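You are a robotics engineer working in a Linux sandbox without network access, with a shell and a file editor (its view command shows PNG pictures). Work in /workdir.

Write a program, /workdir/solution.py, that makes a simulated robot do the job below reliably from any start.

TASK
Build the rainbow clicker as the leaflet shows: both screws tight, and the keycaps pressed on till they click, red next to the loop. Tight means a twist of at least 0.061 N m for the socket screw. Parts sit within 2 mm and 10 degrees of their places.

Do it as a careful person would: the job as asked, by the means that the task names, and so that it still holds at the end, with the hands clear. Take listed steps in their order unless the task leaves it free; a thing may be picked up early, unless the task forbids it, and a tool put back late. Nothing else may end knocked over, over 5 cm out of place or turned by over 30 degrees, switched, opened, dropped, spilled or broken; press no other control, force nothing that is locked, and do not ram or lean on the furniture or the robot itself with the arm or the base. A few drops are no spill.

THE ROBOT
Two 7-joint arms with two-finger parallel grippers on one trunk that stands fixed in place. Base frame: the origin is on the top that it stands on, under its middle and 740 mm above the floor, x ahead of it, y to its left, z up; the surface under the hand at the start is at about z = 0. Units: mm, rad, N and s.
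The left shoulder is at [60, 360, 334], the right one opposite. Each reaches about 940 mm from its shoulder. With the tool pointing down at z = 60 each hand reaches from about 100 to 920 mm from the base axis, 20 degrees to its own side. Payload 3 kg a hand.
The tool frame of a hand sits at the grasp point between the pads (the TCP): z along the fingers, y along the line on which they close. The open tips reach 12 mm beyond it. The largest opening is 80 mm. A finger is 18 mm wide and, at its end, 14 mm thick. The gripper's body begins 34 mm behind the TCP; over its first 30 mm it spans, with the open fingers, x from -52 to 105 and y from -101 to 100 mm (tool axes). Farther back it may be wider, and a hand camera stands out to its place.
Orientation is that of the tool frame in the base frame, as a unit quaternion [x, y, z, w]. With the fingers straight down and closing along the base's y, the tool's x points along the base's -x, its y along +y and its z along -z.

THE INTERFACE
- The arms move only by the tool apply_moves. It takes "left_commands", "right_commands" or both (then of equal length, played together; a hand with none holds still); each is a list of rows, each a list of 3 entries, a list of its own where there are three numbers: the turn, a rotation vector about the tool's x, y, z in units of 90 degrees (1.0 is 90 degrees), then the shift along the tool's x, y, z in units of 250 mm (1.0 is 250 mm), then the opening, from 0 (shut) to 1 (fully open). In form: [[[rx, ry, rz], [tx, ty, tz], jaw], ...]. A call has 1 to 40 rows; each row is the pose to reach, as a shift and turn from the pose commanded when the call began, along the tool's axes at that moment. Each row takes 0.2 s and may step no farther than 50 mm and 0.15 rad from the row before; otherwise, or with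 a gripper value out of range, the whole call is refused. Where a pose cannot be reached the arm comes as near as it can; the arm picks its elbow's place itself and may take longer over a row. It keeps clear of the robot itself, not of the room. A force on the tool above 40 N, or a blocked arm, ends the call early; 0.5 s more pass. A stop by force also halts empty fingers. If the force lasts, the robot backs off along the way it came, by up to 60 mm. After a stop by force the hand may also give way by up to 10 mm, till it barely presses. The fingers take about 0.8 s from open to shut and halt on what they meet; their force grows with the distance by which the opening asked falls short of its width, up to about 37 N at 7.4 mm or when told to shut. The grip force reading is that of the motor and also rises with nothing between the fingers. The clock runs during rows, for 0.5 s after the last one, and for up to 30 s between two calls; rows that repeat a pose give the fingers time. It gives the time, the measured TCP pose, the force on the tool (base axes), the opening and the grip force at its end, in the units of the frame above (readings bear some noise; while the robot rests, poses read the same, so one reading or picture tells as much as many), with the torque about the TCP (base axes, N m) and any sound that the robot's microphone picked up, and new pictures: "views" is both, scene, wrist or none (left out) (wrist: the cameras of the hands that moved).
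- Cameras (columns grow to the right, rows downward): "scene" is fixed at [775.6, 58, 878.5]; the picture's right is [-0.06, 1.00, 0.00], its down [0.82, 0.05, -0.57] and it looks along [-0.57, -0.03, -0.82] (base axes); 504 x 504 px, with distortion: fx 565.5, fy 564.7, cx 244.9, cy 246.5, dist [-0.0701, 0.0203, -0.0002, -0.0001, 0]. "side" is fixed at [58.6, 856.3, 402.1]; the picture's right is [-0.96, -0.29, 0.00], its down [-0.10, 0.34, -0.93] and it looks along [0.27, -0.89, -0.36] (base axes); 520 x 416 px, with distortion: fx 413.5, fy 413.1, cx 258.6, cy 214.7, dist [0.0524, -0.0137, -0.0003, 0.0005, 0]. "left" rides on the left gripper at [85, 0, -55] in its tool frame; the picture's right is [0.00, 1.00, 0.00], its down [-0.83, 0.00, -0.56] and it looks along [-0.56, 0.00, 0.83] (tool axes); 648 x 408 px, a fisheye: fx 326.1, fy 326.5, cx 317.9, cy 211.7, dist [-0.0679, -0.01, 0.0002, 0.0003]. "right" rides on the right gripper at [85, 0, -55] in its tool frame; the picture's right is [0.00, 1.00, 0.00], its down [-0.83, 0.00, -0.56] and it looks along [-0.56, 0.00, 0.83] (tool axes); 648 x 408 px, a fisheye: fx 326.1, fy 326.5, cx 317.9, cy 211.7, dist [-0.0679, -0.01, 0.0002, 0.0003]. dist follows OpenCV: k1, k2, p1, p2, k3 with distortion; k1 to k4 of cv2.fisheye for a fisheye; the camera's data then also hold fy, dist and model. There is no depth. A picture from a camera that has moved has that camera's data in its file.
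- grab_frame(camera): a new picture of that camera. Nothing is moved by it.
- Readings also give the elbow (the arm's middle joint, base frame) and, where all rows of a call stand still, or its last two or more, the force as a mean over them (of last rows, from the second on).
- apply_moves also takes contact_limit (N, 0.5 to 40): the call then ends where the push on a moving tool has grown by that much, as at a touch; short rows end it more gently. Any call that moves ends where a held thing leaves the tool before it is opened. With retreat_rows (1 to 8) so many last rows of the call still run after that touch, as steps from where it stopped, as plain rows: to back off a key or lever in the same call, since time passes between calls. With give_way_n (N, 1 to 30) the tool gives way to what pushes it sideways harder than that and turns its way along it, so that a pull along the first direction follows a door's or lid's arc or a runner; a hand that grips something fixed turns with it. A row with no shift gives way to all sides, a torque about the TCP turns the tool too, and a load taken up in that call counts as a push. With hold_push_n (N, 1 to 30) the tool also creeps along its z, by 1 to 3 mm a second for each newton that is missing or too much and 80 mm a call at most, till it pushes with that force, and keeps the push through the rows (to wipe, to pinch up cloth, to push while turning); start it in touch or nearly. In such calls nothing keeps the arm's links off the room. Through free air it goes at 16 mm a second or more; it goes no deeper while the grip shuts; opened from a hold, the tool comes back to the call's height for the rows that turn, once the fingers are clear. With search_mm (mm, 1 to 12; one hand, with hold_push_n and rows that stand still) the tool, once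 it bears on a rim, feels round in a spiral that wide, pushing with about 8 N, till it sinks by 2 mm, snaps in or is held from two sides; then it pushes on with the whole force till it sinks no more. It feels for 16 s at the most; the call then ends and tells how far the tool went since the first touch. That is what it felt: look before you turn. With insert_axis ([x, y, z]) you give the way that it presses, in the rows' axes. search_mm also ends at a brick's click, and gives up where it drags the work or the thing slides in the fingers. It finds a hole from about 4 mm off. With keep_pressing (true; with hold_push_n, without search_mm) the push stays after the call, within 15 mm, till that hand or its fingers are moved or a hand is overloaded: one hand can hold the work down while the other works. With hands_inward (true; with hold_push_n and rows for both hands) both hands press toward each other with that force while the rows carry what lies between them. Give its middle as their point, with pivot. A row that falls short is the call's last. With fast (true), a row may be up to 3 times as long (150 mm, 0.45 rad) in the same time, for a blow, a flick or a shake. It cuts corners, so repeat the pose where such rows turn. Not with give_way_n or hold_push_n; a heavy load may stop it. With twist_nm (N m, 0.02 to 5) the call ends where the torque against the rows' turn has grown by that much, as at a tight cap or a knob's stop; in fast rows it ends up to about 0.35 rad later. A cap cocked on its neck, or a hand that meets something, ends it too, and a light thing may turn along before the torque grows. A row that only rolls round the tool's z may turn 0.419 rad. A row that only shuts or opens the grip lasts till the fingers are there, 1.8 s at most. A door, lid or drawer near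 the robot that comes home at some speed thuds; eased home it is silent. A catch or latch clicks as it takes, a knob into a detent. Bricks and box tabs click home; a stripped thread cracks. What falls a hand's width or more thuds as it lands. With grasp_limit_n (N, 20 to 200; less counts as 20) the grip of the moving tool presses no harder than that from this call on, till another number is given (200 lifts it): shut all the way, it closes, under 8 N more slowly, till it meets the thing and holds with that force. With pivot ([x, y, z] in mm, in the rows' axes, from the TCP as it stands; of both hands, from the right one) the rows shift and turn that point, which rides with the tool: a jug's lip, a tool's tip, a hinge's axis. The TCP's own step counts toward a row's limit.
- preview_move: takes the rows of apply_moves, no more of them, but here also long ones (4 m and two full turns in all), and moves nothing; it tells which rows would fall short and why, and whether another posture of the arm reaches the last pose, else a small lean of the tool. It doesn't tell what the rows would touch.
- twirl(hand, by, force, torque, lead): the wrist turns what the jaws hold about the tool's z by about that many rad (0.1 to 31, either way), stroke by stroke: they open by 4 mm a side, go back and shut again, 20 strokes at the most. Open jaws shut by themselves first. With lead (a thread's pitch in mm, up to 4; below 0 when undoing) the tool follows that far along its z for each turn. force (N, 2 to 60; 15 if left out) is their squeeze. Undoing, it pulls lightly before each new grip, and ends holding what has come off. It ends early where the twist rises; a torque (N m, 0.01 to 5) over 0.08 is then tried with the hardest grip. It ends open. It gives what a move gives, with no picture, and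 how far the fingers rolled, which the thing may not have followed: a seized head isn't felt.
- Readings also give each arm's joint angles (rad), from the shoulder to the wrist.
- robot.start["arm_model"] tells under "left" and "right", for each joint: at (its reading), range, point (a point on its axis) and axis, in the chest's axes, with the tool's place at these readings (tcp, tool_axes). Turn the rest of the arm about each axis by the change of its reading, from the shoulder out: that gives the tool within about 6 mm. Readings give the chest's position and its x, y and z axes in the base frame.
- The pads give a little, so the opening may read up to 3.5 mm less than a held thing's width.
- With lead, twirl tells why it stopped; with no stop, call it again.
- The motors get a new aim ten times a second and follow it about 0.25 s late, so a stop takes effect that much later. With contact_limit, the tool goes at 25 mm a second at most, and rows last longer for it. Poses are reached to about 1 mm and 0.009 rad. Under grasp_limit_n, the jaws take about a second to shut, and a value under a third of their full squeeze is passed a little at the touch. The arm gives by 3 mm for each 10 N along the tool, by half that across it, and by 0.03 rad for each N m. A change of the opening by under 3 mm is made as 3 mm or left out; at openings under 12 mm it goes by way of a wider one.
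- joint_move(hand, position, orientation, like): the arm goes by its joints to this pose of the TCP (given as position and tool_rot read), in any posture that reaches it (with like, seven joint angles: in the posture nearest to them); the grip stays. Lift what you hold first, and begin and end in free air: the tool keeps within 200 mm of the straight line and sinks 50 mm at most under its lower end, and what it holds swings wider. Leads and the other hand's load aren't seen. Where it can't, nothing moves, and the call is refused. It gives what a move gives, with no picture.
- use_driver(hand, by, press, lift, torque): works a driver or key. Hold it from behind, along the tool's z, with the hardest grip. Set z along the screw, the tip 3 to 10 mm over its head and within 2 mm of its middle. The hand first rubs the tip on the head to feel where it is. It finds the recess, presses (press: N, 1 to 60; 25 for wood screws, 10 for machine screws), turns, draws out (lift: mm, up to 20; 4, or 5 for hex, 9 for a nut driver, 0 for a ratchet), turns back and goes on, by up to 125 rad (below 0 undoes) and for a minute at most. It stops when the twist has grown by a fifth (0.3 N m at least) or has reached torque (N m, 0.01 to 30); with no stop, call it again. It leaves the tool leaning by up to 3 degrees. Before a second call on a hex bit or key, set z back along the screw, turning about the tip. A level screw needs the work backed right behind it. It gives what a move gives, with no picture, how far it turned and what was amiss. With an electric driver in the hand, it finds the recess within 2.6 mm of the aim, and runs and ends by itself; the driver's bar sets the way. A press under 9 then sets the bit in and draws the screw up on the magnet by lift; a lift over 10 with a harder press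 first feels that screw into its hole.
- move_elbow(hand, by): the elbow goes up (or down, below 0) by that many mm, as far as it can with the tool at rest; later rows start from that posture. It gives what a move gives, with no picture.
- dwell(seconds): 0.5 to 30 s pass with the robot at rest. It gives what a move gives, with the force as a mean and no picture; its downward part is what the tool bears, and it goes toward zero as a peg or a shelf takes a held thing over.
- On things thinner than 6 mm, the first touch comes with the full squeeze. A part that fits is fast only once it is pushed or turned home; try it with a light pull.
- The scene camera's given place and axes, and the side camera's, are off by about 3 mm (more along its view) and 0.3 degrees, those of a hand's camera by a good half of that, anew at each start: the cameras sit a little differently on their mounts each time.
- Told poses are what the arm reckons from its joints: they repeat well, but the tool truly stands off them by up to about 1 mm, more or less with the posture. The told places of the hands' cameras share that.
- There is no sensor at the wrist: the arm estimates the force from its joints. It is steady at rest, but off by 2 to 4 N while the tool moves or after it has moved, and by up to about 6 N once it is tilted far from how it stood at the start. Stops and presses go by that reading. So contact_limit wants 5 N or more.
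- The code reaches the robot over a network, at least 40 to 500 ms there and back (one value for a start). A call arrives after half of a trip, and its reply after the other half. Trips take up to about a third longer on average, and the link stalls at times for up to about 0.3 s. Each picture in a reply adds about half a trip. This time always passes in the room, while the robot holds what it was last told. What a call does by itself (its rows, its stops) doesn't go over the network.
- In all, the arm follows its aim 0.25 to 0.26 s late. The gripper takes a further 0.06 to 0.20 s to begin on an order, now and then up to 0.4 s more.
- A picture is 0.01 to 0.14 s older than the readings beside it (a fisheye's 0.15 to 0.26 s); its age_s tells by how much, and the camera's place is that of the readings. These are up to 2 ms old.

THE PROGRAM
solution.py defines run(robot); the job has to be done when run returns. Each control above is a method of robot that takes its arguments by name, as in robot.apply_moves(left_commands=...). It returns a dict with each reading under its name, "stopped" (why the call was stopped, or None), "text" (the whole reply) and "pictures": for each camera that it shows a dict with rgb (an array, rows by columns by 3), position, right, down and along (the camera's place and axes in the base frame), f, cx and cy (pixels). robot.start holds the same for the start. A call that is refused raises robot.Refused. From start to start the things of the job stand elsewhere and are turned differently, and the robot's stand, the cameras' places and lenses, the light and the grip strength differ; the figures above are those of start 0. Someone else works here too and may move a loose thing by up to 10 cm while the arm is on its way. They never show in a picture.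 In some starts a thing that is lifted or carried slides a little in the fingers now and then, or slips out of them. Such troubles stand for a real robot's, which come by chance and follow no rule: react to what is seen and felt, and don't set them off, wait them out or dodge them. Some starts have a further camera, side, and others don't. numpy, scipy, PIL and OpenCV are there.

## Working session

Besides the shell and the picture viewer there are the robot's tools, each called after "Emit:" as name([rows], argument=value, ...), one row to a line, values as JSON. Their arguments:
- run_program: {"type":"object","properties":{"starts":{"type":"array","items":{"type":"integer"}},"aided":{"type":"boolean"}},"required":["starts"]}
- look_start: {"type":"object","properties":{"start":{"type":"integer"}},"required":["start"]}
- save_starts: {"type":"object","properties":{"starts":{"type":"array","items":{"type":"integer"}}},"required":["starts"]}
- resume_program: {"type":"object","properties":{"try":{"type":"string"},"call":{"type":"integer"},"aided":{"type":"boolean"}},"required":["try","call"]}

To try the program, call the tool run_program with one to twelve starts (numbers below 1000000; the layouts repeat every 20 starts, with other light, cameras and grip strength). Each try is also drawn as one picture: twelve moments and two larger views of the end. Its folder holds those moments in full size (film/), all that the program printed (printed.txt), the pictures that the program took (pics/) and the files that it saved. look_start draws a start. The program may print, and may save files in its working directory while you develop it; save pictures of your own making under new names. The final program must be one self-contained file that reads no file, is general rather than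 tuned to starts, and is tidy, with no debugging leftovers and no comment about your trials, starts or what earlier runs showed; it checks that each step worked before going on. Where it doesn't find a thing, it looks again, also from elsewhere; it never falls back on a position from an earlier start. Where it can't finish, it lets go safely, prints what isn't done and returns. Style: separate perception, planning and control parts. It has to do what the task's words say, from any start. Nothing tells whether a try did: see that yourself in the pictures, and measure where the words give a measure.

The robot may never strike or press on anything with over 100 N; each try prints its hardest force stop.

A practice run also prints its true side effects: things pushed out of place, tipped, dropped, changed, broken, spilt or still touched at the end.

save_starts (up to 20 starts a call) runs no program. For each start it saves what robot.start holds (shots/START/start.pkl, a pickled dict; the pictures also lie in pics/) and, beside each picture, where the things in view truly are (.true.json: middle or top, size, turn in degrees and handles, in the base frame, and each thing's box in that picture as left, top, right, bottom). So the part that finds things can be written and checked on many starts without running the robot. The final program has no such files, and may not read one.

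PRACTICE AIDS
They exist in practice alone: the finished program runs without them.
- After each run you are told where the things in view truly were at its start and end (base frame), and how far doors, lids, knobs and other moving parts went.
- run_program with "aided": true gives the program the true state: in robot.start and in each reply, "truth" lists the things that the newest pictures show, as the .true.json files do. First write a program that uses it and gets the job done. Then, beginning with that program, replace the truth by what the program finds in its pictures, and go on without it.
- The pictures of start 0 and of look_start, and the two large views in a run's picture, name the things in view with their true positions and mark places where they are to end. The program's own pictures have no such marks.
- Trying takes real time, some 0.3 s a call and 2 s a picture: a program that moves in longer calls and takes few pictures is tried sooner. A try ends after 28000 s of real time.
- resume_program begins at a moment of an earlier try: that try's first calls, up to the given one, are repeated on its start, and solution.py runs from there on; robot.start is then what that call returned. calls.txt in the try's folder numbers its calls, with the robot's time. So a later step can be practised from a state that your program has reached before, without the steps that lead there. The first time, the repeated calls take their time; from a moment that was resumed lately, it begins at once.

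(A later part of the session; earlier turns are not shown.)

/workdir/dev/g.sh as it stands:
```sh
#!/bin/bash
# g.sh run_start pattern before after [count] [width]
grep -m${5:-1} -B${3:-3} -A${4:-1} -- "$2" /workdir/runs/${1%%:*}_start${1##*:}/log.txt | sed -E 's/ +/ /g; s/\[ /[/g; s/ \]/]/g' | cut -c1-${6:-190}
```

```bash
cd /workdir && cat src/3_parts.py
```

```text
# ======================================================================================
# Perception: the loose parts
# ======================================================================================

@dataclass(eq=False)
class Kind:
    """What all parts of one sort share."""
    name: str
    shape: Shape
    cues: list  # what it is spotted by: a paint, the heights where that may lie, its size and its weight
    convincing: float  # the agreement with pictures from which it counts as found
    middle: np.ndarray
    waist: np.ndarray  # where it is gripped to be laid down elsewhere
    holds: list  # the poses in the hand in which it can be built in or used, the best first
    width: float  # across those holds
    faces: int  # how often it looks the same round its axis; 0 if it is round
    rests: tuple  # the tilts at which it lies on a level top: the one to take it from, then each a regrasp farther
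    brinks: tuple  # the tilts beyond which it falls toward the next of those
    leans: tuple = ()  # groups of tilts at which it may lean on something
    spikes: int = 0  # how many of its first solids the fingers keep off

    @cached_property
    def corners(self):
        return np.vstack([corners for _, corners in self.shape.solids])

    @cached_property
    def bulk(self):
        return np.vstack([corners for _, corners in self.shape.solids[self.spikes:]])

    def boxes(self, pose, margin=0.0):
        return [Box(pose, corners.min(0), corners.max(0), margin) for _, corners in self.shape.solids]

    def posed(self, place, axes):
        return Pose(place - axes @ self.middle, axes)

    def standing(self, pose, floor):
        """The pose moved up or down till the part touches a floor."""
        return pose.shifted(UP * (floor - pose(self.corners)[:, 2].min()))


def hanging(depth, tilts=(0,)):
    """The poses, in a hand at some tilts, of an upright part whose origin is that far below the grasp point."""
    return [Pose(UP * depth, tool_axes(0, tilt * DEG)).inverse for tilt in tilts]


SWITCH_BODY = [("black", square(11.6, 0), square(14, 1.2), square(14, 5))]
SWITCH_TOP = [("black", square(15.8, 5), square(15.8, 5.8)),
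              ("grey", square(13.9, 5.8), square(13.9, 10.5), square(12, 11.6))]
SWITCH_STEM = [("stem", square(6.5, 11.6), square(6.5, 15.4)), ("stem", ring(2, 15.4, 8), ring(2, 18.6, 8))]
SWITCH = Kind(
    "switch", Shape(SWITCH_BODY + SWITCH_TOP + SWITCH_STEM, pitch=1.2),
    [("stem", (4, 9, 14), 7, 0.7), ("black", (4, 10), 15, 0.7)],
    convincing=0.3, middle=UP * 9.3, waist=UP * 8, holds=hanging(19.4) + hanging(20.6, (12, -12)),
    width=13.9, faces=4, rests=(0, 100, 123), brinks=(38, 114), leans=((18, 36), (56, 114), (145, 165)))
SCREW = Kind(
    "screw", Shape([("steel", ring(2.3, 0), ring(2.3, 12)), ("steel", ring(4.05, 12), ring(4.05, 16.8))], pitch=1.0),
    [("steel", (4,), 12, 1)], convincing=0.21, middle=UP * 10, waist=UP * 14.4,
    holds=[Pose([4.0, 0, 10.1]) @ hold for hold in hanging(14.4, [50])], width=8.1, faces=0,
    rests=(80, 180), brinks=(150,), leans=((0, 20, 35, 50), (65, 80, 95), (110, 125, 140)))
SCREW_HEAD = Shape(SCREW.shape.solids[1:], [ring(2.2, 16.8, 6)], pitch=1.0)
CAPS = [Kind(
    f"{colour} keycap",
    Shape([(colour, square(21, 0, 2.8), square(21.8, 1, 2.8), square(21.1, 11.5, 2.8), square(19, 13, 2.3))],
          [square(20.2, 12.4, 2.5)]),
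    [(colour, (8,), 22, 1)], convincing=0.45, middle=UP * 6.5, waist=UP * 7,
    holds=hanging(15) + hanging(16, (12, -12)), width=21.8, faces=4,
    rests=(0, 92, 180), brinks=(55, 104), leans=((15, 28), (42, 60), (120, 140, 160))) for colour in CAP_COLOURS]
TOP_PLATE = Kind(
    "top plate", PLATE, [("teal", (6, 15), 38, 1)], convincing=0.3, middle=UP * -3, waist=UP * -3, holds=hanging(6.5),
    width=38, faces=2, rests=(0,), brinks=())
DRIVER = Kind(
    "screwdriver",
    Shape([("plain", ring(1.9, 0), ring(2.2, 43.7)), ("plain", ring(8.2, 104.6), ring(8.2, 105.3)),
           ("handle", hexagon(8.3, 43.7), hexagon(13.6, 53.7), hexagon(13.6, 99.3), hexagon(10.1, 104.6))]),
    [("handle", (12,), 24, 1)], convincing=0.3, middle=UP * 75, waist=UP * 85, holds=hanging(85, (0, -20, -38)),
    width=24, faces=6, rests=(0, 90), brinks=(-5,), leans=((60, 75), (105, 120, 135)), spikes=1)
BARE_DRIVER = Shape([("plain", corners) for _, corners in DRIVER.shape.solids])
# How many small parts of each kind lie about, the easiest to tell first.
STOCK = {**dict.fromkeys(CAPS, 1), SWITCH: len(POCKETS), SCREW: len(SCREW_HOLES)}


@dataclass(eq=False)
class Part:
    """A part on the table, in a hand or built in."""
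    kind: Kind
    pose: Pose
    backing: float = 0.0  # how many views show something like it there
    measured: bool = False
    flat: bool = False
    held: Pose = None  # its pose in the hand
    seat: Pose = None  # its pose in the case
    clicked: bool = False
    chances: int = 0  # how often it may still be tried in the hold that it is in

    @property
    def place(self):
        return self.pose(self.kind.middle)

    @property
    def ready(self):
        """Whether it lies so that it can be taken in the hold in which it is built in."""
        return self.kind is TOP_PLATE or (self.flat and abs(self.pose.tilt - self.kind.rests[0] * DEG) < 0.1)


def standing_out(kind, seat, surface):
    """The solids of a part in a seat, as far as they stand above a surface."""
    return [(paint, np.maximum(seat(corners), [-np.inf, -np.inf, surface]))
            for paint, corners in kind.shape.solids if seat(corners)[:, 2].max() > surface + 0.5]


def clicker_shape(parts, surface):
    """What shows of the case and of those parts that are built in, in the case's frame."""
    solids = [solid for part in parts if part.seat for solid in standing_out(part.kind, part.seat, surface)]
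    return plate_shape(surface, solids) if surface else case_shape(solids)


def apart(case, other):
    """How far the screw holes lie apart in two poses of the case."""
    ends = lattice(SCREW_HOLES, [0], [0])
    return norm((case(ends) - other(ends))[:, :2], axis=1).mean()


def fit_case(views, shape, expected, span=12):
    """The pose of the case, or None. It counts as moved only where that fits clearly better."""
    fits = [align(views, shape, sweep(views, shape, expected, reach), LEVEL, (2, 2, 1.5)) for reach in (1.5, span)]
    case = max(fits, key=lambda fit: agreement(views, shape, fit)[0] - 0.05 * (apart(fit, expected) > 3))
    return case if edge_share(views, shape, case) > 0.35 else None


def ridden_up(views, shape, expected, span):
    """The pose of the case if one of its ends lies on an end stop of the cradle, else None."""
    level = align(views, shape, sweep(views, shape, expected, span), LEVEL, (2, 2, 1.5))
    case = align(views, shape, level, (10, 10, 10, 0.1, 0.1, 0.1), 2 * FROM_AFAR)
    plain = edge_share(views, shape, case) > max(0.55, edge_share(views, shape, level) + 0.15)
    return case if plain and abs(case.R[2, 0]) > 2 * DEG else None


def stem_shows(views, pose):
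    """Whether the stem of a switch in this pose is to be seen. An empty pocket looks much like the rest of one."""
    return consensus(views, "stem", pose(ring(2, 15.4)))[0].mean() > 0.4


def head_contrast(view, case, pose):
    """How much less of the top plate shows where a screw's head in this pose would hide it than round about."""
    patch = lattice(np.arange(78, 103, 0.5), np.arange(-18, 18.1, 0.5), [PLATE_SEAT])
    patch = patch[norm(patch - [SCREW_HOLES[1], 0, PLATE_SEAT], axis=1) > 3.1]
    points = case(patch * [np.sign(case.inverse(pose.p)[0]), 1, 1])
    points = points[view.sees(points)]
    depth = depth_inside(SCREW_HEAD.hulls(view, pose)[0][2], view.project(points)) / view.scale(points)
    teal = view.read(view.paint("teal"), points)
    behind, beside = teal[depth > 0.5], teal[(depth < -1) & (depth > -5)]
    return (beside.mean() - behind.mean()) * ramp(len(behind), 10, 50) if min(len(behind), len(beside)) else 0.0


def screw_lean(views, case, seat):
    """The level way from a seat's axis to the head of the screw in it, however far that is in; None if it is empty."""
    across = np.arange(-6, 6.1, 0.5)
    pose, = search(views, SCREW_HEAD, [case @ seat], lattice(across, across, np.arange(-4.5, 1.1)))
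    pose = align(views, SCREW_HEAD, pose, (3, 3, 0.5, 1e-4, 1e-4, 1e-4), (2, 1.5))
    if max(head_contrast(view, case, pose) for view in views) < 0.4:
        return None
    return (pose.p - case(seat.p)) * [1, 1, 0]


TABLE = ((-50, 640), (-570, 570))


def spots(views, paint, ground, heights, size, blinds):
    """How surely the views show a patch of a paint, of about that size, over each point of a 2 mm grid."""
    total = weight = 0.0
    for view in views:
        sure = view.glitter() if paint == "steel" else view.tint(paint)
        shown = np.float32(cv2.erode(view.uncovered(blinds), np.ones((7, 7) if paint == "steel" else (3, 3))))
        pixels = np.float32([view.project(ground + UP * height) for height in heights])
        nearness = np.float32(view.scale(ground) ** 0.5)
        total += nearness * view.sample(np.float32(sure) * shown, pixels)
        weight += nearness * view.sample(shown, pixels)
    sure = np.max([cv2.GaussianBlur(layer, (0, 0), size / 8) for layer in total / (weight + 0.05 * len(views))], 0)
    return sure - cv2.morphologyEx(sure, cv2.MORPH_OPEN, np.ones((size // 2 + 9,) * 2))


def sightings(views, kind, world, around=(0, 0), span=1000, tight=False, before=()):
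    """Places on the table, up to a span from a point, that show something like the part, with how surely they do.

    Given the same views from before, only what is new in them counts.
    """
    def evidence(pictures):
        return sum(share * spots(pictures, paint, ground, heights, size, world.blinds(kind, paint, tight))
                   for paint, heights, size, share in kind.cues)

    xs, ys = (np.arange(max(low, at - span), min(high, at + span), 2.0) for at, (low, high) in zip(around, TABLE))
    ground = lattice(xs, ys, [0]).reshape(len(xs), len(ys), 3)
    ground[..., 2] = world.floor(ground)
    sure = 1.5 * (evidence(views) - cv2.dilate(evidence(before), np.ones((5, 5)))) if before else evidence(views)
    if any(paint not in PAINTS for paint, *_ in kind.cues):
        sure[np.any([box.distance(ground) < 15 for box in world.base_plates], 0)] *= 0.7
    peaks = (sure >= cv2.dilate(sure, np.ones((15, 15)))) & (sure > 0.2)
    return sorted(zip(ground[peaks] + UP * np.mean(kind.cues[0][1]), sure[peaks]), key=lambda entry: -entry[1])


def attitudes(kind, tilts, spun):
    """Axes for a part at some tilts (degrees), toward all headings and, if spun, all round its own axis."""
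    period = 360 / kind.faces if kind.faces else 1
    for tilt in tilts:
        if tilt % 180 == 0:
            angles = lattice([0], [tilt], np.arange(0, period, 11.25))
        elif spun and kind.faces:
            angles = lattice(np.arange(0, 360, 30), [tilt], np.arange(0, period, 22.5))
        else:
            angles = lattice(np.arange(0, 360, 15), [tilt], [0])
        yield from (leaning(*triple) for triple in angles * DEG)


def fit_standing_driver(views, pose):
    """The pose of the screwdriver in its holder or leaning on the outside of it, and how well the views bear it out."""
    shape, upright = DRIVER.shape, Pose(pose(UP * 18), leaning(pose.yaw))
    leans = lattice(*[np.linspace(-0.06, 0.06, 7)] * 2, [-0.3, 0, 0.3])
    inside, = search(views, shape, [upright @ Pose(R=turn(lean)) @ Pose(-UP * 18) for lean in leans], NO_SHIFT)
    inside = align(views, shape, inside, LEVEL)
    outside = [align(views, shape, inside @ Pose(UP * 100, turn(lean)) @ Pose(-UP * 100), (20, 20, 1, 0.3, 0.3, 0.3),
                     FROM_AFAR) for lean in ring(0.18, 0, 6)]
    poses = [inside] + [pose for pose in outside if pose.tilt > 0.14]
    return max([(pose, agreement(views, shape, pose)[0]) for pose in poses], key=lambda fit: fit[1])


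def refit(views, kind, pose):
    """The pose of a part that should be about where it is expected, and how well the views bear it out."""
    if kind is TOP_PLATE:
        pose = align(views, PLATE, sweep(views, PLATE, pose), LEVEL)
        return pose, edge_share(views, PLATE, pose) - 0.2
    if kind is DRIVER and pose.tilt < 0.2:
        return fit_standing_driver(views, pose)
    pose = align(views, kind.shape, pose, LEVEL)
    return pose, agreement(views, kind.shape, pose)[0]


def along_sight(point, eye, height):
    """A point moved along the line of sight till it is at a height."""
    return point + (point - eye) * (height - point[2]) / (point[2] - eye[2])


def swung(held, tip):
    """The screwdriver's pose in the hand with its tip somewhere else and its axis still between the pads."""
    pivot = held(UP * held.inverse.p[2])
    return Pose(tip, turn(swing(held.R[:, 2], unit(pivot - tip))) @ held.R)


def fit_driver(view, expected):
    """The pose of the held screwdriver.

    Seen end on, its handle mirrors the table, so only its edges tell how it leans. Seen from the side, one camera
    can hardly tell how far off it is, so its height stays as it was.
    """
    def best_near(starts):
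        fits = [draw(DRIVER.shape, start @ Pose(R=leaning(spin)), reaches=FROM_AFAR)
                for start in starts for spin in (0, 30 * DEG)]
        return max(fits, key=lambda fit: score(fit) - min(0.1, 0.02 * norm(fit.p - expected.p)))

    def score(fit):
        return agreement([view], DRIVER.shape, fit)[0]

    draw = partial(align, [view], slack=(8, 1, 8, 0.01, 0.1, 0.01), axes=view.tool.levelled().R)
    pose = best_near([expected])
    if score(pose) < DRIVER.convincing + 0.1:
        slips = lattice([-7, 0, 7], [0], np.arange(-12, 25, 6), [0], np.arange(-0.9, 0.91, 0.1), [0])
        slid = [view.tool.nudged(slip) @ view.tool.inverse @ expected for slip in slips]
        pose = best_near([expected, *search([view], DRIVER.shape, slid, NO_SHIFT, keep=3)])
    if score(pose) < DRIVER.convincing:
        return None
    if unit(view.camera.p - pose(DRIVER.middle)) @ pose.R[:, 2] > 0.8:
        butt = Pose(pose(UP * 100), view.tool.R)
        leans = [butt.nudged([0, 0, 0, 0, lean, 0]) @ butt.inverse @ pose for lean in np.arange(-0.15, 0.16, 0.05)]
        return max([pose] + [draw(BARE_DRIVER, start, reaches=(3, 3, 2, 2)) for start in leans], key=score)
    if norm(pose.p - expected.p) < 5 and norm(expected.twist_to(pose)[3:]) < 3.5 * DEG:
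        return expected
    if abs(pose.p[2] - expected.p[2]) > 8 or norm(pose.p - expected.p) > 20:
        return pose
    tip = along_sight(pose.p, view.camera.p, expected.p[2])
    return view.tool @ swung(view.tool.inverse @ expected, view.tool.inverse(tip))


def fit_tip(view, pose):
    """The screwdriver's tip, found where its key stands out against the top plate: across it, then along it."""
    red, green, _ = cv2.split(view.smooth)
    along, across, _ = view.tool.levelled().R.T
    steps = np.arange(-14, 14.01, 0.1)
    scans = view.read(view.smooth, pose(lattice([0], [0], np.arange(0, 18.0)))[:, None] + np.outer(steps, across))
    edges = np.sqrt(norm(np.gradient(scans, axis=1), axis=2)).mean(0)
    pairs = np.max([np.roll(edges, half) * np.roll(edges, -half) for half in range(18, 24)], 0)
    pose = pose.shifted(across * steps[(pairs * ramp(np.abs(steps), 6, 1.5)).argmax()])
    teal = np.log(np.maximum(green - 0.7 * red, 0) + 20)
    scan = view.read(teal, pose.p + np.outer([-0.6, 0, 0.6], across)[:, None] + np.outer(steps, along)).mean(0)
    rises = scan[10:] - np.maximum.accumulate(scan)[:-10] - 0.007 * np.abs(steps[5:-5] - 1.5)
    return pose.p + along * (steps[rises.argmax() + 5] - 1.5)


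def fit_hold(view, kind, held):
    """The pose of a part that was taken in a known hold, or None if it has left that hold."""
    expected = view.tool @ held
    draw = partial(align, [view], kind.shape, axes=view.tool.levelled().R)
    if kind is DRIVER:
        return fit_driver(view, expected)
    if kind is TOP_PLATE:
        pose = draw(sweep([view], PLATE, expected), (3, 1, 1, 0.02, 0.1, 0.02), (6, 4, 3, 2, 2, 1.5))
    else:
        pose = draw(expected, (1, 0.2, 1, 1e-3, 1e-3, 1e-3) if kind is SCREW else (3, 1, 0.01, 1e-4, 1e-4, 1e-4))
        if norm(pose.p - expected.p) > 2:
            return None
    glossy = kind in CAPS  # seen from so low, its top mirrors the room
    return pose if agreement([view], kind.shape, pose)[0] > (-0.05 if glossy else kind.convincing / 2) else None


def fit_plate(views, table):
    """The pose of the top plate wherever it has come to lie, and how well the views bear it out."""
    poses = filter(None, [spot_plate(views, table + height) for height in (6, 14, 18, 23, 30, 37, 44)])
    poses = [align(views, PLATE, sweep(views, PLATE, pose), FREE, (8, 6, 4, 3, 2, 2)) for pose in poses]
    return max([refit(views, TOP_PLATE, pose) for pose in poses], key=lambda fit: fit[1], default=(None, 0))


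def right_way_up(views, kind, pose):
    """A keycap's pose or, where the dark socket of its underside shows on the other face, that turned over."""
    doubt = 0.0
    for view, (height, outward) in itertools.product(views, ((0, -1), (2 * kind.middle[2], 1))):
        facing = outward * unit(pose.inverse(view.camera.p) - UP * height)[2]
        if facing > 0.25 and view.sees(pose(UP * height)) and agreement([view], kind.shape, pose)[0] > 0.2:
            middle, face = (view.read(view.smooth, pose(ring(radius, height))).max(1) for radius in (1, 5.5))
            doubt += facing * outward * (1 if middle.min() < 0.8 * np.median(face) else -1)
    return kind.posed(pose(kind.middle), pose.R @ turn([np.pi, 0, 0])) if doubt > 0 else pose


def lettering(views, pose):
    """How surely what looks like a screw in this pose is only print: then it fits nearly as well round about."""
    shifts = np.vstack([ring(radius, 0, 40) for radius in (18, 20, 22, 24)])
    poses = [SCREW.posed(pose(SCREW.middle), leaning(quarter * np.pi / 2) @ pose.R) for quarter in range(4)]
    return ramp(max(agreement(views, SCREW.shape, other, shifts).max() for other in poses), 0.13, 0.22)


def fit_part(views, kind, place, world):
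    """The pose of a part near a place, how well the views bear it out, and whether it lies flat."""
    if kind is TOP_PLATE:
        return *fit_plate(views, world.table), True
    shape, across = kind.shape, np.arange(-7.5, 7.6, kind.shape.pitch)
    fits = []
    for tilt, floor in lattice(kind.rests, np.unique(world.floor(place + ring(10, 0)))):
        poses = [kind.standing(kind.posed(place, axes), floor) for axes in attitudes(kind, [tilt], False)]
        for pose in search(views, shape, poses, lattice(across, across, [0]), keep=3):
            pose = align(views, shape, pose, LEVEL)
            flat = world.bears(kind, pose, floor)
            doubt = 0.1 * (not flat) + 0.04 * (tilt != kind.rests[0])
            fits.append((pose, agreement(views, shape, pose)[0] - doubt, flat))
    if world.uneven(place) or max(fit[1] for fit in fits) < kind.convincing + 0.15:
        for tilts in kind.leans:
            poses = [kind.posed(place, axes) for axes in attitudes(kind, tilts, True)]
            poses = search(views, shape, poses, lattice(across, across, across[::2]), keep=8)
            for pose in search(views, shape, poses, lattice(*[np.arange(-1, 1.1, 0.5)] * 3), keep=2):
                if kind is DRIVER:
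                    pose = align(views, shape, pose, (20, 20, 20, 0.3, 0.3, 0.3), 2 * FROM_AFAR)
                pose = align(views, shape, pose)
                doubt = 0.06 if world.props(kind, pose) else 0.2
                fits.append((pose, agreement(views, shape, pose)[0] - doubt, False))
    pose, score, flat = max(fits, key=lambda fit: fit[1])
    if kind is SCREW and world.floor(place) == world.table:
        score -= 0.18 * lettering(views, pose)
    return right_way_up(views, kind, pose) if kind in CAPS else pose, score, flat
```

```bash
cd /workdir && cat src/7_job.py; cat dev/off.py; cat dev/fv.py
```

```text
# ======================================================================================
# The job: finding things
# ======================================================================================

# Camera places (for the left hand) and tilts from which the whole table is seen.
SURVEY = [(400, 400, 380, 34), (270, 300, 370, 42), (270, 150, 370, 48), (400, 110, 380, 32)]
# The hand's yaws and tilts for seeing the case from all round.
KIT_LOOKS = np.array([(0, 0), (-80, 10), (0, 40), (90, 0), (170, 10)]) * DEG
# How much more than convincing the fit of a dull part has to be as long as there are other places to look.
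CAUTION = 0.07


class Scout:
    """Takes the cameras round the table and keeps the model of the room up to date."""

    def __init__(self, robot):
        self.arms = {hand: Arm(robot, hand) for hand in HANDS}
        chest = Pose(robot.start["chest position"], turn(turn_vector(np.transpose(robot.start["chest axes"]))))
        self.chains = {hand: Chain(robot.start["arm_model"][hand], chest) for hand in HANDS}
        self.world = self.handling = self.pilot = self.loop_side = None
        self.first_views, self.dead_ends, self.surveys = [], [], 0
        self.shaken = False  # whether the mat may have slid

    def survey_poses(self, hand, stray=False):
        """The poses of a survey. Stray ones look from somewhat elsewhere each time."""
        aside = stray * leaning(2.4 * self.surveys)[:, 0]
        for x, y, z, tilt in SURVEY:
            axes = tool_axes(0.3 * aside[1], tilt * DEG)
            yield Pose([x, y * SIDE[hand], z] + 30 * aside - axes @ CAMERA_PLACE, axes)

    def first_survey(self):
        for arm in self.arms.values():
            above = raised(arm.pose, 345)
            arm.follow([between(arm.pose, above), between(above, parking(arm.hand))])
        self.first_views = []
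        for hand in ("left", "right"):
            for pose in self.survey_poses(hand, self.surveys > 0):
                self.arms[hand].move(pose)
                self.first_views.append(self.arms[hand].look())
            if hand == "left":
                self.arms[hand].move(parking(hand))
        self.surveys += 1
        return list(self.first_views)

    def survey(self, stray):
        views = []
        for hand in sorted(HANDS, key=lambda hand: hand != self.pilot.active):
            for pose in self.survey_poses(hand, stray):
                with suppress(NoWay):
                    views.append(self.view([Option(0, hand, [pose], 80.0)], "the table"))
        self.surveys += 1
        return views

    def view(self, options, what):
        _, arm = self.pilot.take(options, f"see {what}")
        view = arm.look()
        if arm.load:
            view.cover(arm.load.kind.boxes(view.tool @ arm.load.held, 2))
        return view

    def kit_views(self, hand, looks):
        views = []
        for yaw, tilt in looks:
            with suppress(NoWay):
                views.append(self.view(self.handling.overviews(hand, -SIDE[hand] * yaw, tilt), "the kit"))
        return views

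    def fit_kit(self, views, plate, case, height_slack):
        """Measures the kit and the cameras; gives the kit's frame and the top plate's pose."""
        (plate, case), mounts = calibrate(views, [PLATE, case_shape()], [plate, case], height_slack)
        kit = Pose([*case.p[:2], (case.p[2] - CASE_HEIGHT + plate.p[2] - PLATE_REST[2]) / 2], leaning(case.yaw))
        for hand, arm in self.arms.items():
            own = [view for view in views if view.hand == hand]
            arm.mount, arm.gains = mounts[hand], arm.gains * white_balance(own, kit)
            for view in own:
                arm.corrected(view)
        return kit, Pose([*plate.p[:2], kit.p[2] + PLATE_REST[2]], plate.R)

    def furnish(self, world, plate, views, active):
        """Takes up a new model of the room, with the parts that the views show."""
        world.parts = [Part(TOP_PLATE, plate, measured=True, flat=True)]
        planner = Planner(self.chains, world)
        self.world, self.handling, self.pilot = world, Handling(planner), Pilot(self.arms, planner, active)
        for kind in STOCK:
            self.note(kind, sightings(views, kind, world))

    def feel_case(self, hand):
        """How much higher than it looks a hand feels the top of the case to be."""
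        option, arm = self.pilot.take(self.handling.touches(self.world.case.p, [hand], 12.0), "touch the case")
        arm.settle(option.poses[1].shifted(UP * 3), tolerance=1)
        arm.press(6)
        error = arm.lowest - self.world.case.p[2]
        arm.nudge(UP * 25)
        return error

    def learn_table(self):
        views = self.first_survey()
        plate = spot_plate(views, 18)
        if plate is None:
            raise Setback("cannot find the kit")
        plate = search(views, PLATE, [plate], lattice(*[np.arange(-4, 5)] * 2, np.arange(-8, 9, 2)))[0]
        kit, plate = self.fit_kit(views, plate, plate @ Pose(UP * CASE_HEIGHT - PLATE_REST), 50)
        scenery = find_leaflet(views, kit), find_cloths(views, kit)
        self.furnish(World(kit, *scenery), plate, views, "right")
        for hand in ("right", "left"):
            views += self.kit_views(hand, KIT_LOOKS)
        kit, plate = self.fit_kit(views, plate, self.world.case, 50)
        self.world.move_kit(kit)
        self.world.move_case(kit.shifted(UP * CASE_HEIGHT))
        errors = []
        for hand in ("left", "right"):
            with suppress(NoWay):
                errors.append(self.feel_case(hand))
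        rise = UP * np.mean([error for error in errors if abs(error) < 2.8] or [0])
        kit, plate = self.fit_kit(views, plate.shifted(rise), self.world.case.shifted(rise), 0.02)
        self.furnish(World(kit, *scenery), plate, views, self.pilot.active)
        self.loop_side = loop_side(views, self.world.case)

    def trust(self, kind, place):
        """What is left of the trust in a place after the times that no such part was to be had there."""
        return 0.6 ** sum(other is kind and norm(place - at) < 20 for other, at in self.dead_ends)

    def note(self, kind, seen):
        """Takes the likeliest of the sightings and of the known loose parts of a kind as its parts."""
        parts = self.world.loose(kind)
        for place, backing in seen:
            if all(norm((place - part.place)[:2]) > 14 for part in parts):
                parts.append(Part(kind, kind.posed(place, np.eye(3)), backing * self.trust(kind, place)))
        others = [part for part in self.world.parts if part not in parts]
        missing = STOCK.get(kind, 1) - sum(part.kind is kind for part in others)
        spare = 2 if missing and kind in (SWITCH, SCREW) else 0
        self.world.parts = others + sorted(parts, key=lambda part: -part.backing)[:missing + spare]

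    def leads(self, kind):
        """Sightings to follow up in turn, each time with less caution: those noted, then those of fresh surveys."""
        yield [], CAUTION
        for stray, caution in ((False, CAUTION), (True, CAUTION / 2), (True, 0)):
            views = self.survey(stray)
            yield sightings(views, kind, self.world, tight=True, before=self.first_views), caution
            yield sightings(views, kind, self.world, tight=stray), caution

    def locate(self, kind):
        """Finds a loose part of a kind and measures how it lies. The screwdriver is first looked for in its holder."""
        for seen, caution in self.leads(kind):
            if kind is DRIVER and not any(part.flat for part in self.world.loose(kind)):
                self.world.parts.append(Part(kind, self.world.holder, 3.0, flat=True))
            for _ in range(3 if seen else 6):
                if seen:
                    self.note(kind, seen)
                part = max(self.world.loose(kind), key=lambda part: part.backing, default=None)
                if part and self.examine(part, caution):
                    self.note(kind, [])
                    return part
        raise Lost(f"cannot find the {kind.name}")

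    def examine(self, part, caution=CAUTION):
        """Looks at a part from close by. If it is not there, notes what is to be seen round about."""
        kind, place, views, near = part.kind, part.place, [], []
        enough = kind.convincing + (0 if kind in CAPS else caution)
        while len(views) < 4:
            views.append(self.view(self.handling.looks(place, views, [part]), f"the {kind.name}"))
            if len(views) < (2 if kind.faces else 3):
                continue
            (pose, score), flat = refit(views, kind, part.pose) if part.flat else (None, 0), True
            if score > enough:
                break
            seen = sightings(views[-2:], kind, self.world, place, 70, tight=True)
            near = [at for at, _ in seen if norm((at - place)[:2]) < 30] or near
            if near:
                pose, score, flat = fit_part(views, kind, min(near, key=lambda at: norm(at - place)), self.world)
            if score < kind.convincing / 2 or (flat and score > kind.convincing + 0.1):
                break
        known = self.world.seated(kind) + [other for other in self.world.loose(kind) if other.measured]
        if score > enough and all(other is part or norm(pose(kind.middle) - other.place) > 6 for other in known):
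            part.backing = part.backing if part.measured else max(part.backing, 1.0)
            part.pose, part.flat, part.measured = pose, flat, True
            self.world.make_room(part.place)
            return True
        self.dead_ends.append((kind, place))
        self.handling.failures += [view.tool for view in views]
        self.world.parts.remove(part)
        seen = sightings(views[-2:], kind, self.world, place, 140, tight=kind not in CAPS)
        self.note(kind, [(at, 0.8 * backing) for at, backing in seen if backing > 0.35])
        return False

    def examine_neighbours(self, part):
        """Measures the parts round a part that are known only roughly; tells whether there were any."""
        rough = [other for other in self.world.neighbours(part) if not other.measured]
        for other in rough:
            if other in self.world.parts:
                with suppress(NoWay):
                    self.examine(other)
        return bool(rough)


exec(open('/workdir/dev/dv.py').read())
sys.path.insert(0,'/workdir/dev')
from census import census
def chains(s=0):
    st=pickle.load(open(f'/workdir/shots/{s}/start.pkl','rb'))
    chest=Pose(st["chest position"],turn(turn_vector(np.transpose(st["chest axes"]))))
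    return {h:Chain(st["arm_model"][h],chest) for h in HANDS}
KINDS={k.name:k for k in [SWITCH,SCREW,TOP_PLATE,DRIVER]+CAPS}
def dec(x):
    if isinstance(x,tuple) and x[0]=='K': return KINDS[x[1]]
    if isinstance(x,tuple) and x[0]=='O': o=object.__new__(globals()[x[1]]); vars(o).update({k:dec(v) for k,v in x[2].items()}); return o
    return [dec(v) for v in x] if isinstance(x,list) else x
def P(p): return f"{p.p.round()} y{p.yaw/DEG:.0f} t{p.tilt/DEG:.0f}" if p else None
def synth(s):
    T=census()[s];by=lambda n:[t for t in T if n in t['name']]
    d=by('top plate')[0];kit=Pose([*d['centre'][:2],d['centre'][2]+3],leaning(d['yaw']*DEG))@Pose(-PLATE_REST);tb=kit.p[2]-8
    L=by('leaflet');lf=Pose([*kit([0,270,0])[:2],tb],leaning(0,LEAFLET_LEAN))
    if L:
        R=leaning(wrap(L[0]['yaw']*DEG,np.pi/2),LEAFLET_LEAN);lf=Pose(np.array(L[0]['centre'])-R[:,2]*152,R)
    cl=[Box(Pose([*t['centre'][:2],0]),(-90,-90,tb),(90,90,70),3) for t in by('shirt')][:2]
    w=World(kit,lf,cl);w.parts=[Part(TOP_PLATE,kit@Pose(PLATE_REST),measured=True,flat=True),Part(DRIVER,w.holder,measured=True,flat=True)]
    for nm,ks in(('key switch',[SWITCH]*6),('socket screw',[SCREW]*2),('keycap',CAPS)):
        for t,k in zip(by(nm),ks):
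            c=np.array(t['centre']);mid=UP*(k.corners[:,2].max()/2);best=[]
            for h in np.arange(0,360,90 if t['tilt'] in(0,80,100,123,92) else 15):
                R=leaning((t['yaw']+h)*DEG,t['tilt']*DEG,-h*DEG);p=Pose(c-R@mid,R)
                best.append((min(0,Boxes(w.floors+w.fixtures).gap(Boxes(k.boxes(BASE)),p)+1.5),-h,p))
            p=max(best,key=lambda b:b[:2])[2];flat=min(abs(t['tilt']-r) for r in k.rests)<2
            if flat: p=k.standing(p,w.floor(c))
            w.parts.append(Part(k,p,1,True,flat))
    return w,Handling(Planner(chains(s),w))
def world(d,n):
    t=ld(d,n).d['t'];S=max((pickle.load(open(f,'rb')) for f in glob.glob(d+'/s*.pkl')),key=lambda s:(s['t']<=t)*s['t']);w=dec(S['world'])
    w.first_kit=w.kit;w.move_kit(w.kit);b=w.scenery[-1];w.sheet=Box(b.pose,-b.half,b.half,-4);w.cloths=w.scenery[:-1];return w
# usage: fv.py run cols scale [crop=x0,y0,x1,y1] n n n   (n or run:n)
exec(open('dev/dv.py').read())
a=sys.argv[1:];run,cols,sc=a[0],int(a[1]),float(a[2]);a=a[3:];box=(0,0,648,408)
if a[0].startswith('crop='): box=tuple(map(int,a[0][5:].split(',')));a=a[1:]
ims=[]
for x in a:
    d,n=x.split(':') if ':' in x else ('',x); d='runs/'+run+(f'_start{d}' if d else '');n=int(n);v=ld(d,n);F=[]
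    try:
        f=open(d+'/fits.pkl','rb')
        while 1: F.append(pickle.load(f))
    except (EOFError,FileNotFoundError): pass
    im=v.rgb[box[1]:box[3],box[0]:box[2]];im=im*min(2.5,215/np.percentile(im,97))
    im=np.clip(cv2.resize(im,None,fx=sc,fy=sc,interpolation=cv2.INTER_CUBIC),0,255).astype(np.uint8)
    for m,fr,so,ma,pi,p,R in F:
        if m==n:
            sh=Shape();sh.solids,sh.marks,sh.pitch=so,ma,pi;P=Pose(p,R)
            for _,_,px,_ in sh.lines(v,P,sh.hulls(v,P)):
                for q in px: cv2.circle(im,tuple(np.int32(np.round((q-box[:2]+.5)*sc-.5))),int(sc>1.5),(255,255,0) if 'case' in fr else (255,0,255),-1)
    cv2.putText(im,x,(2,14),0,.5,(255,0,0));ims.append(im)
mont(ims,cols)
```

```bash
cd /workdir && dev/g.sh 059:298 "STEP 3" 0 60 1 220
```

```text
 200.1 STEP 3 build_in switch real 297
 206.4 take see the switch right c2 [101.32 113.44 44.25] y-150.0 t150.0 [1.3 0.5 0. 2.2 0.5 0.9 0.5] cpu0.4
 214.1 take see the switch right c5 [88.97 135.18 61.62] y120.0 t180.0 [0.9 0.4 0.5 2.4 -0.5 0.4 -3.3] cpu0.2
 214.9 fit switch [28, 29] [39.03 130.18 -2.38] y73.8 t0.0 s0.67 True TRUE [-0. -1.2 0.1] y-16.0 t0
 217.2 take take the switch right c54 [39.03 130.18 18.22] y73.8 t168.0 [1. 0.5 0.5 2.3 -0.3 0.7 -2.6] cpu0.1
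 218.0 pick v30 d [0. 0. 0.] [0. 0. 0.] ag-0.59 es0.00 TRUE [19. -61.2 0.1] y-17.0 t0
 218.0 SETBACK the switch is no longer where it was v30
 226.0 take see the switch right c2 [90.58 107.99 54.87] y-150.0 t165.0 [1.1 0.4 0.4 2.4 0.1 0.6 0.8] cpu0.3
 232.3 take see the switch right c5 [84.03 110.18 61.92] y90.0 t180.0 [0.6 0.5 0.8 2.4 -0.9 0.5 -2.6] cpu0.2
 250.4 take see the switch left c2 [323.55 205. 54.57] y180.0 t165.0 [-0.3 0.1 0.7 2.9 0. 0.4 0.4] cpu0.3
 253.6 take see the switch left c3 [335. 216.45 54.57] y90.0 t165.0 [-0.1 0.1 0.6 2.8 -0.8 0.4 -0.3] cpu0.2
 254.3 fit switch [33, 34] [288.91 251.59 -2.38] y20.9 t0.0 s0.70 True TRUE [0.1 -0.6 0.1] y-68.0 t0
 257.1 take take the switch left c54 [288.91 251.59 18.22] y20.9 t168.0 [-0.3 0.2 0.5 2.9 -2. 0.2 -0.6] cpu0.1
 257.8 pick v35 d [-0.54 -0.24 0.] [-0. 0. 0.9] ag0.64 es0.79 TRUE [0.5 -0.2 0.1] y-68.0 t0
 265.0 grip 12.8 [0.1 -0.5 -1.9] 23.0
 267.8 STOP left the arm was blocked (arm near the robot's body) None [-0.2 -0.6 -1.6] 12.8
 267.8 SETBACK the left arm was stopped: stopped in row 5 (left hand): the arm was blocked (arm near the robot's body); the commanded pose is now the measured one v35
 268.6 grip 12.8 [0. -0.6 -1.5] 23.1
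 270.4 STOP left the arm was blocked (arm near the robot's body) None [-0.2 0.4 -1.6] 12.8
 270.4 SETBACK the left arm was stopped: stopped in row 2 (left hand): the arm was blocked (arm near the robot's body); the commanded pose is now the measured one v35
 271.2 grip 12.8 [-0.2 0.5 -1.4] 23.1
 273.0 STOP left the arm was blocked (arm near the robot's body) None [0.1 0.1 -0.8] 12.8
 273.0 SETBACK the left arm was stopped: stopped in row 2 (left hand): the arm was blocked (arm near the robot's body); the commanded pose is now the measured one v35
 273.8 grip 12.8 [-0.2 -0.2 -0.8] 23.1
 275.6 STOP left the arm was blocked (arm near the robot's body) None [1. -0.1 -0.3] 12.8
 275.6 SETBACK the left arm was stopped: stopped in row 2 (left hand): the arm was blocked (arm near the robot's body); the commanded pose is now the measured one v35
 276.4 grip 12.8 [1.1 -0.3 -0.1] 23.5
 278.2 STOP left the arm was blocked (arm near the robot's body) None [0.4 0.3 -1.7] 12.8
 278.2 SETBACK the left arm was stopped: stopped in row 2 (left hand): the arm was blocked (arm near the robot's body); the commanded pose is now the measured one v35
 279.0 grip 12.8 [0.5 0.4 -1.6] 23.2
 280.6 STOP left the arm was blocked (arm near the robot's body) None [-0.6 -0.3 -1.5] 12.8
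 280.6 SETBACK the left arm was stopped: stopped in row 1 (left hand): the arm was blocked (arm near the robot's body); the commanded pose is now the measured one v35
 281.4 grip 12.8 [-0.6 -0.1 -1.5] 22.6
 283.0 STOP left the arm was blocked (arm near the robot's body) None [0.4 -1.3 -2.1] 12.8
 283.0 SETBACK the left arm was stopped: stopped in row 1 (left hand): the arm was blocked (arm near the robot's body); the commanded pose is now the measured one v35
 283.8 grip 12.8 [0.3 -1.3 -2.2] 22.9
 285.5 STOP left the arm was blocked (arm near the robot's body) None [0.3 1. -2.8] 12.8
 285.5 SETBACK the left arm was stopped: stopped in row 1 (left hand): the arm was blocked (arm near the robot's body); the commanded pose is now the measured one v35
 286.3 grip 12.8 [0.2 1. -2.7] 23.2
 288.0 STOP left the arm was blocked (arm near the robot's body) None [-0.9 0.2 -0.4] 12.8
 288.0 SETBACK the left arm was stopped: stopped in row 1 (left hand): the arm was blocked (arm near the robot's body); the commanded pose is now the measured one v35
 288.8 grip 12.8 [-0.8 0.3 -0.2] 23.0
 290.4 STOP left the arm was blocked (arm near the robot's body) None [0. 1.2 -1.8] 12.8
 290.4 SETBACK the left arm was stopped: stopped in row 1 (left hand): the arm was blocked (arm near the robot's body); the commanded pose is now the measured one v35
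 291.2 grip 12.8 [0.1 1.1 -1.4] 23.2
 292.9 STOP left the arm was blocked (arm near the robot's body) None [-0.1 -0.3 -0.6] 12.8
 292.9 SETBACK the left arm was stopped: stopped in row 2 (left hand): the arm was blocked (arm near the robot's body); the commanded pose is now the measured one v35
 293.7 grip 12.8 [0.1 -0.4 -0.6] 23.3
 295.3 STOP left the arm was blocked (arm near the robot's body) None [0.2 0.6 -2.4] 12.8
 295.3 SETBACK the left arm was stopped: stopped in row 1 (left hand): the arm was blocked (arm near the robot's body); the commanded pose is now the measured one v35
 296.1 grip 12.8 [0.1 0.4 -2.5] 23.3
 297.7 STOP left the arm was blocked (arm near the robot's body) None [0.7 -0.3 -2.2] 12.8
 297.7 SETBACK the left arm was stopped: stopped in row 1 (left hand): the arm was blocked (arm near the robot's body); the commanded pose is now the measured one v35
 298.5 grip 12.8 [0.5 -0.5 -2.2] 23.2
 299.2 GIVEUP Bump("the left arm was stopped: stopped in row 1 (left hand): the arm was blocked (arm near the robot's body); the commanded pose is now the measured one")
 300.0 grip 12.8 [0.6 -0.5 -2.] 23.0
 307.3 take lay the switch down left c17 [389.39 -15.35 27.28] y30.0 t165.0 [0.2 0.5 0.6 2.3 -1.1 0.6 -0.9] cpu4.6
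 310.7 press 4 went 3.6 to 21.48 [1.2 1.7 -1.8] 12.8
 314.5 grip 0.0 [-0.8 0.6 -2.5] 18.6
 314.5 STEP 4 build_in switch real 414
 323.6 ridden_up v38 d [-0.16 -0.05 -0.] [-0. 0. 0.1] ag0.71 es0.82 
```

```bash
cd /workdir && cat src/6_control.py
```

```text
# ======================================================================================
# Control
# ======================================================================================

class Setback(Exception):
    """A step did not work out; it may when tried anew."""
    weight = 1  # how much of the patience for a step it uses up


class Lost(Setback):
    """A part is nowhere to be seen."""
    weight = 5


class NoWay(Setback):
    """The arms cannot get to a pose."""
    weight = 2


class Bump(Setback):
    """An arm has met something on its way."""


class BadHold(Setback):
    """A part does not sit in the fingers as it should."""


class Arm:
    """Commands to one arm, and its newest readings."""

    def __init__(self, robot, hand):
        self.robot, self.hand, self.reply = robot, hand, robot.start
        self.opening = min(80.0, self.width)
        self.load = None
        self.clicked = False  # whether a keycap was heard to click since this was last reset
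        self.mount, self.gains = np.zeros(6), np.ones(3, np.float32)

    def reading(self, name):
        return np.array(self.reply[f"{self.hand}_{name}"], float)

    @property
    def pose(self):
        return Pose(self.reading("position"), Rotation.from_quat(self.reading("tool_rot")).as_matrix())

    @property
    def joints(self):
        return self.reading("joint angles")

    @property
    def width(self):
        return float(self.reading("grip_width"))

    @property
    def lowest(self):
        """The height of the fingers' lowest corner."""
        return min(box.points()[:, 2].min() for box in finger_boxes(self.pose, self.width))

    def rows(self, steps):
        """Poses in the frame of the pose last commanded, as rows whose turns run on without a jump."""
        rows, last = [], np.zeros(3)
        for step in steps:
            vector = turn_vector(step.R)
            last = min((vector + k * 2 * np.pi * unit(vector) for k in (0, -1, 1)), key=lambda v: norm(v - last))
            rows.append([(last / (90 * DEG)).tolist(), (step.p / 250).tolist(), self.opening / 80])
        return {f"{self.hand}_commands": rows}

    def play(self, steps, **options):
        try:
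            self.reply = self.robot.apply_moves(**self.rows(steps), **options)
        except self.robot.Refused as refusal:
            raise NoWay(f"the robot refused a move: {refusal}") from None
        self.clicked |= any(sound in str(self.reply.get("heard")) for sound in ("snap", "click"))
        return self.reply["stopped"]

    def run(self, poses, **options):
        """Goes through close poses in free air."""
        origin = self.pose
        while poses:
            steps = [origin.inverse @ pose for pose in poses[:40]]
            steps = list(itertools.takewhile(lambda step: norm(turn_vector(step.R)) < 3, steps))
            stopped = self.play(steps, **options)
            if stopped:
                raise Bump(f"the {self.hand} arm was stopped: {stopped}")
            origin, poses = poses[len(steps) - 1], poses[len(steps):]
        miss = self.pose.twist_to(origin)
        if norm(miss[:3]) > 8 or norm(miss[3:]) > 0.08:
            raise NoWay(f"the {self.hand} arm fell short")

    def follow(self, legs):
        """Goes along legs, resting at the corners; an empty hand turns twice as fast."""
        poses = []
        for leg in legs:
            brisk = self.load is None and norm(leg[-1].p - leg[0].p) < 25 * len(leg)
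            poses += poses[-1:] + (leg[::-2][::-1] if brisk else leg)
        self.run(poses, fast=self.load is None)

    def move(self, target, reach=45.0):
        self.run(between(self.pose, target, reach=reach))

    def settle(self, target, tolerance=0.3):
        """Goes to a pose, slowly at the end, and takes out what friction leaves of the error at the load's tip.

        A tool that comes down on something stays there.
        """
        way, tip, commanded = target.p - self.pose.p, self.load.held.p if self.load else np.zeros(3), target.p[2]
        near = target.shifted(-way * min(1, 3.9 / (norm(way) + 1e-9)))
        self.run(between(self.pose, near, reach=5) + between(near, target, reach=1.4), contact_limit=22)
        for _ in range(4):
            if self.pose.p[2] > commanded + 2.2 and self.reading("contact_force")[2] > 6:
                return self.ease(commanded)
            miss, skew = target(tip) - self.pose(tip), self.pose.twist_to(target)[3:]
            skew *= np.abs(skew) > 0.012
            if np.abs(miss * [1, 1, 0.6]).max() <= tolerance and not skew.any():
                return
            commanded += 0.7 * miss[2]
            if self.play([Pose(tip).nudged(0.7 * np.r_[miss @ self.pose.R, skew]) @ Pose(-tip)]):
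                return

    def nudge(self, shift, pace=8.0, **options):
        """Shifts the commanded pose, whatever the tool bears on."""
        count = int(norm(shift) / pace) + 1
        return self.play([Pose(shift @ self.pose.R * k / count) for k in range(1, count + 1)], **options)

    def press(self, depth):
        """Pushes down lightly by that much and takes back what the tool did not go."""
        goal = self.pose.p[2] - depth
        if not self.nudge(-UP * depth, pace=max(1.5, depth / 12), contact_limit=20):
            self.ease(goal)
        if self.load and self.width < 2:
            raise Setback(f"the {self.load.kind.name} has slipped out of the fingers")

    def ease(self, commanded):
        """Takes the load off a tool that was sent down to a height and did not get there."""
        stuck = self.pose.p[2] - commanded
        if stuck > 0.9:
            self.nudge(UP * (stuck - 0.6), pace=4.0)

    def feel_round(self):
        """Bears down lightly and circles till the load sinks off the rim that it stands on."""
        self.play([BASE] * 2, hold_push_n=8, search_mm=2.5, insert_axis=(-UP @ self.pose.R).tolist())

    def press_till_click(self):
        """Pushes down harder and harder, up to about 35 N."""
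        commanded = self.pose.p[2]
        for step in (3, 2, 2, 2, 1.5, 1.5, 1.5, 1.5):
            if self.clicked or norm(self.reading("contact_force")) > 32:
                break
            commanded -= step
            if self.nudge(-UP * step, pace=1.5):
                return
        self.ease(commanded)

    def spin(self, tip, angles, rises=0.0, **options):
        """Turns the tool clockwise about the upright line through a point of its frame, a row to each angle."""
        down, rows = -UP @ self.pose.R, np.broadcast(angles, rises)
        steps = [Pose(tip - down * rise, turn(down * angle)) @ Pose(-tip) for angle, rise in rows]
        stopped = self.play(steps, fast=True, **options)
        if stopped and "torque" not in stopped:
            raise Bump(f"the {self.hand} arm was stopped: {stopped}")
        return bool(stopped)

    def turned_from(self, pose):
        """How far the tool is turned clockwise from a pose, as seen from above."""
        return (pose.yaw - self.pose.yaw + 0.5) % (2 * np.pi) - 0.5

    def change_posture(self, target, posture):
        try:
            self.reply = self.robot.joint_move(hand=self.hand, position=target.p.tolist(), like=posture.tolist(),
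                                               orientation=Rotation.from_matrix(target.R).as_quat().tolist())
        except self.robot.Refused:
            return False
        if self.reply["stopped"]:
            raise Bump(f"the {self.hand} arm was stopped: {self.reply['stopped']}")
        return True

    def raise_elbow(self):
        with suppress(self.robot.Refused):
            self.reply = self.robot.move_elbow(hand=self.hand, by=150)

    def can_pass(self, poses):
        """Asks the robot whether its own joints and links let the tool through these poses."""
        origin = self.pose.inverse
        steps = [origin @ pose for pose in poses[::-(len(poses) // 20 + 1)][::-1]]
        try:
            reply = self.robot.preview_move(**self.rows(steps))
        except self.robot.Refused:
            return False
        return f"{self.hand} hand would fall short" not in reply

    def grip(self, opening):
        self.opening = opening
        self.play([BASE])

    def look(self):
        self.play([BASE], views="wrist")
        return self.corrected(View(self.reply["pictures"][self.hand], self.hand, self.pose, self.width))

    def corrected(self, view):
        view.correct(self.mount, self.gains)
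        return view


class Pilot:
    """Takes the arms to where the planner's options begin, one arm at a time."""

    def __init__(self, arms, planner, active):
        self.arms, self.planner, self.active = arms, planner, active
        self.latest = []  # the poses of the option last set out for
        self.trail = []  # where the active arm has stopped since it was parked

    def effort(self, option):
        arm, goal = self.arms[option.hand], option.poses[0]
        twist = arm.pose.twist_to(goal)
        return (option.cost + 2 * norm(twist[3:]) + 0.005 * norm(twist[:3])
                + 0.11 * max(0, -SIDE[option.hand] * goal.p[1]) + 10 * (self.active == OTHER[option.hand]))

    @property
    def swivel(self):
        """How far the elbow of the arm that is out has swung aside."""
        return self.planner.chains[self.active].swivel(self.arms[self.active].joints) if self.active else 0.0

    def mind_elbow(self, most_swivel=150):
        if self.swivel > most_swivel:
            self.arms[self.active].raise_elbow()

    def take(self, options, what, limit=np.inf):
        """Goes to the first pose of the best option that can be reached; gives that option and its arm."""
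        self.mind_elbow()
        order = itertools.count()
        queue = sorted((self.effort(option), next(order), option, None, False)
                       for option in options if self.arms[OTHER[option.hand]].load is None)
        while queue and queue[0][0] < limit:
            cost, _, option, posture, anew = heapq.heappop(queue)
            if posture is None:
                for posture, anew in itertools.product(self.planner.postures(option.hand, option.poses), (0, 1)):
                    extra = self.planner.chains[option.hand].strain(posture) + 12 * anew
                    heapq.heappush(queue, (cost + extra, next(order), option, posture, anew))
                continue
            with suppress(NoWay):
                self.latest = option.poses
                if (not anew or self.change_posture(option, posture)) and self.travel(option, posture):
                    self.trail.append(option.poses[0])
                    return option, self.arms[option.hand]
        raise NoWay(f"found no way to {what}")

    def clear_fingers(self, arm, opening):
        """Raises an empty hand till its fingers are free to move to another opening."""
        room = self.planner.room(arm.hand)
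        bodies = [hand_body(round(width)) for width in np.linspace(arm.width, opening, 4)]
        for rise in range(0, 121, 15):
            if all(room.gap(body, arm.pose.shifted(UP * rise), 3) >= 3 for body in bodies):
                return rise and arm.nudge(UP * rise, pace=15)

    def plans(self, finder, option, posture):
        arm = self.arms[option.hand]
        if arm.load:
            body = hand_body(arm.width, arm.load.kind, arm.load.held)
        else:
            body = hand_body(option.opening or arm.opening)
            self.clear_fingers(arm, option.opening or arm.opening)
        for route in finder(option, posture, arm.pose, arm.joints, body):
            if self.active == OTHER[option.hand]:
                self.park()
            yield route

    def set_out(self, arm, option, route):
        self.active = option.hand
        if arm.load is None:
            arm.opening = option.opening or arm.opening
        arm.follow(route.legs)
        return all(self.assume(arm, posture) for posture in route.postures)

    def travel(self, option, posture):
        arm = self.arms[option.hand]
        for route in itertools.islice(self.plans(self.planner.routes, option, posture), 3):
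            if arm.can_pass(sum(route.legs, []) + self.planner.onward(option.poses)):
                return self.set_out(arm, option, route)
        return False

    def change_posture(self, option, posture):
        arm = self.arms[option.hand]
        for route in self.plans(self.planner.changes, option, posture):
            if norm(arm.pose.p - route.legs[-1][-1].p) < 10 or arm.can_pass(sum(route.legs, [])):
                return self.set_out(arm, option, route)
        return False

    def assume(self, arm, posture):
        """Takes an arm to a posture in short moves of its joints, and in still shorter ones if the robot refuses."""
        chain = self.planner.chains[arm.hand]
        for stride in (0.7, 0.35, 0.17):
            change = np.abs(posture - arm.joints)
            count = int(max(*change[:6], change[6] / 2) / stride) + (change.max() > 0.08)
            if all(arm.change_posture(chain.forward(step)[0], step)
                   for step in np.linspace(arm.joints, posture, count + 1)[1:]):
                return True
        return False

    def retreat(self):
        """Takes the arm that is out one stop back along the way that it came."""
        self.trail, stops = self.trail[:-2], self.trail[-2:-1]
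        self.take([Option(0, self.active, [pose]) for pose in stops], "go back")

    def park(self):
        """Takes the arm that is out back to its side and usual posture, if need be by the way that it came."""
        if self.active is None:
            return
        arm, target, usual = self.arms[self.active], parking(self.active), self.planner.usual[self.active]
        stops = [Option(200 * index, arm.hand, [pose]) for index, pose in enumerate([target, *self.trail[-5:-1]])]
        while stops:
            try:
                stops = stops[:stops.index(self.take(stops, "park")[0])]
            except NoWay:
                raise Setback(f"the {arm.hand} arm cannot get out of the way") from None
        if np.abs(arm.joints - usual).max() > 0.3:
            arm.change_posture(target, usual)
        self.active, self.trail = None, []
```

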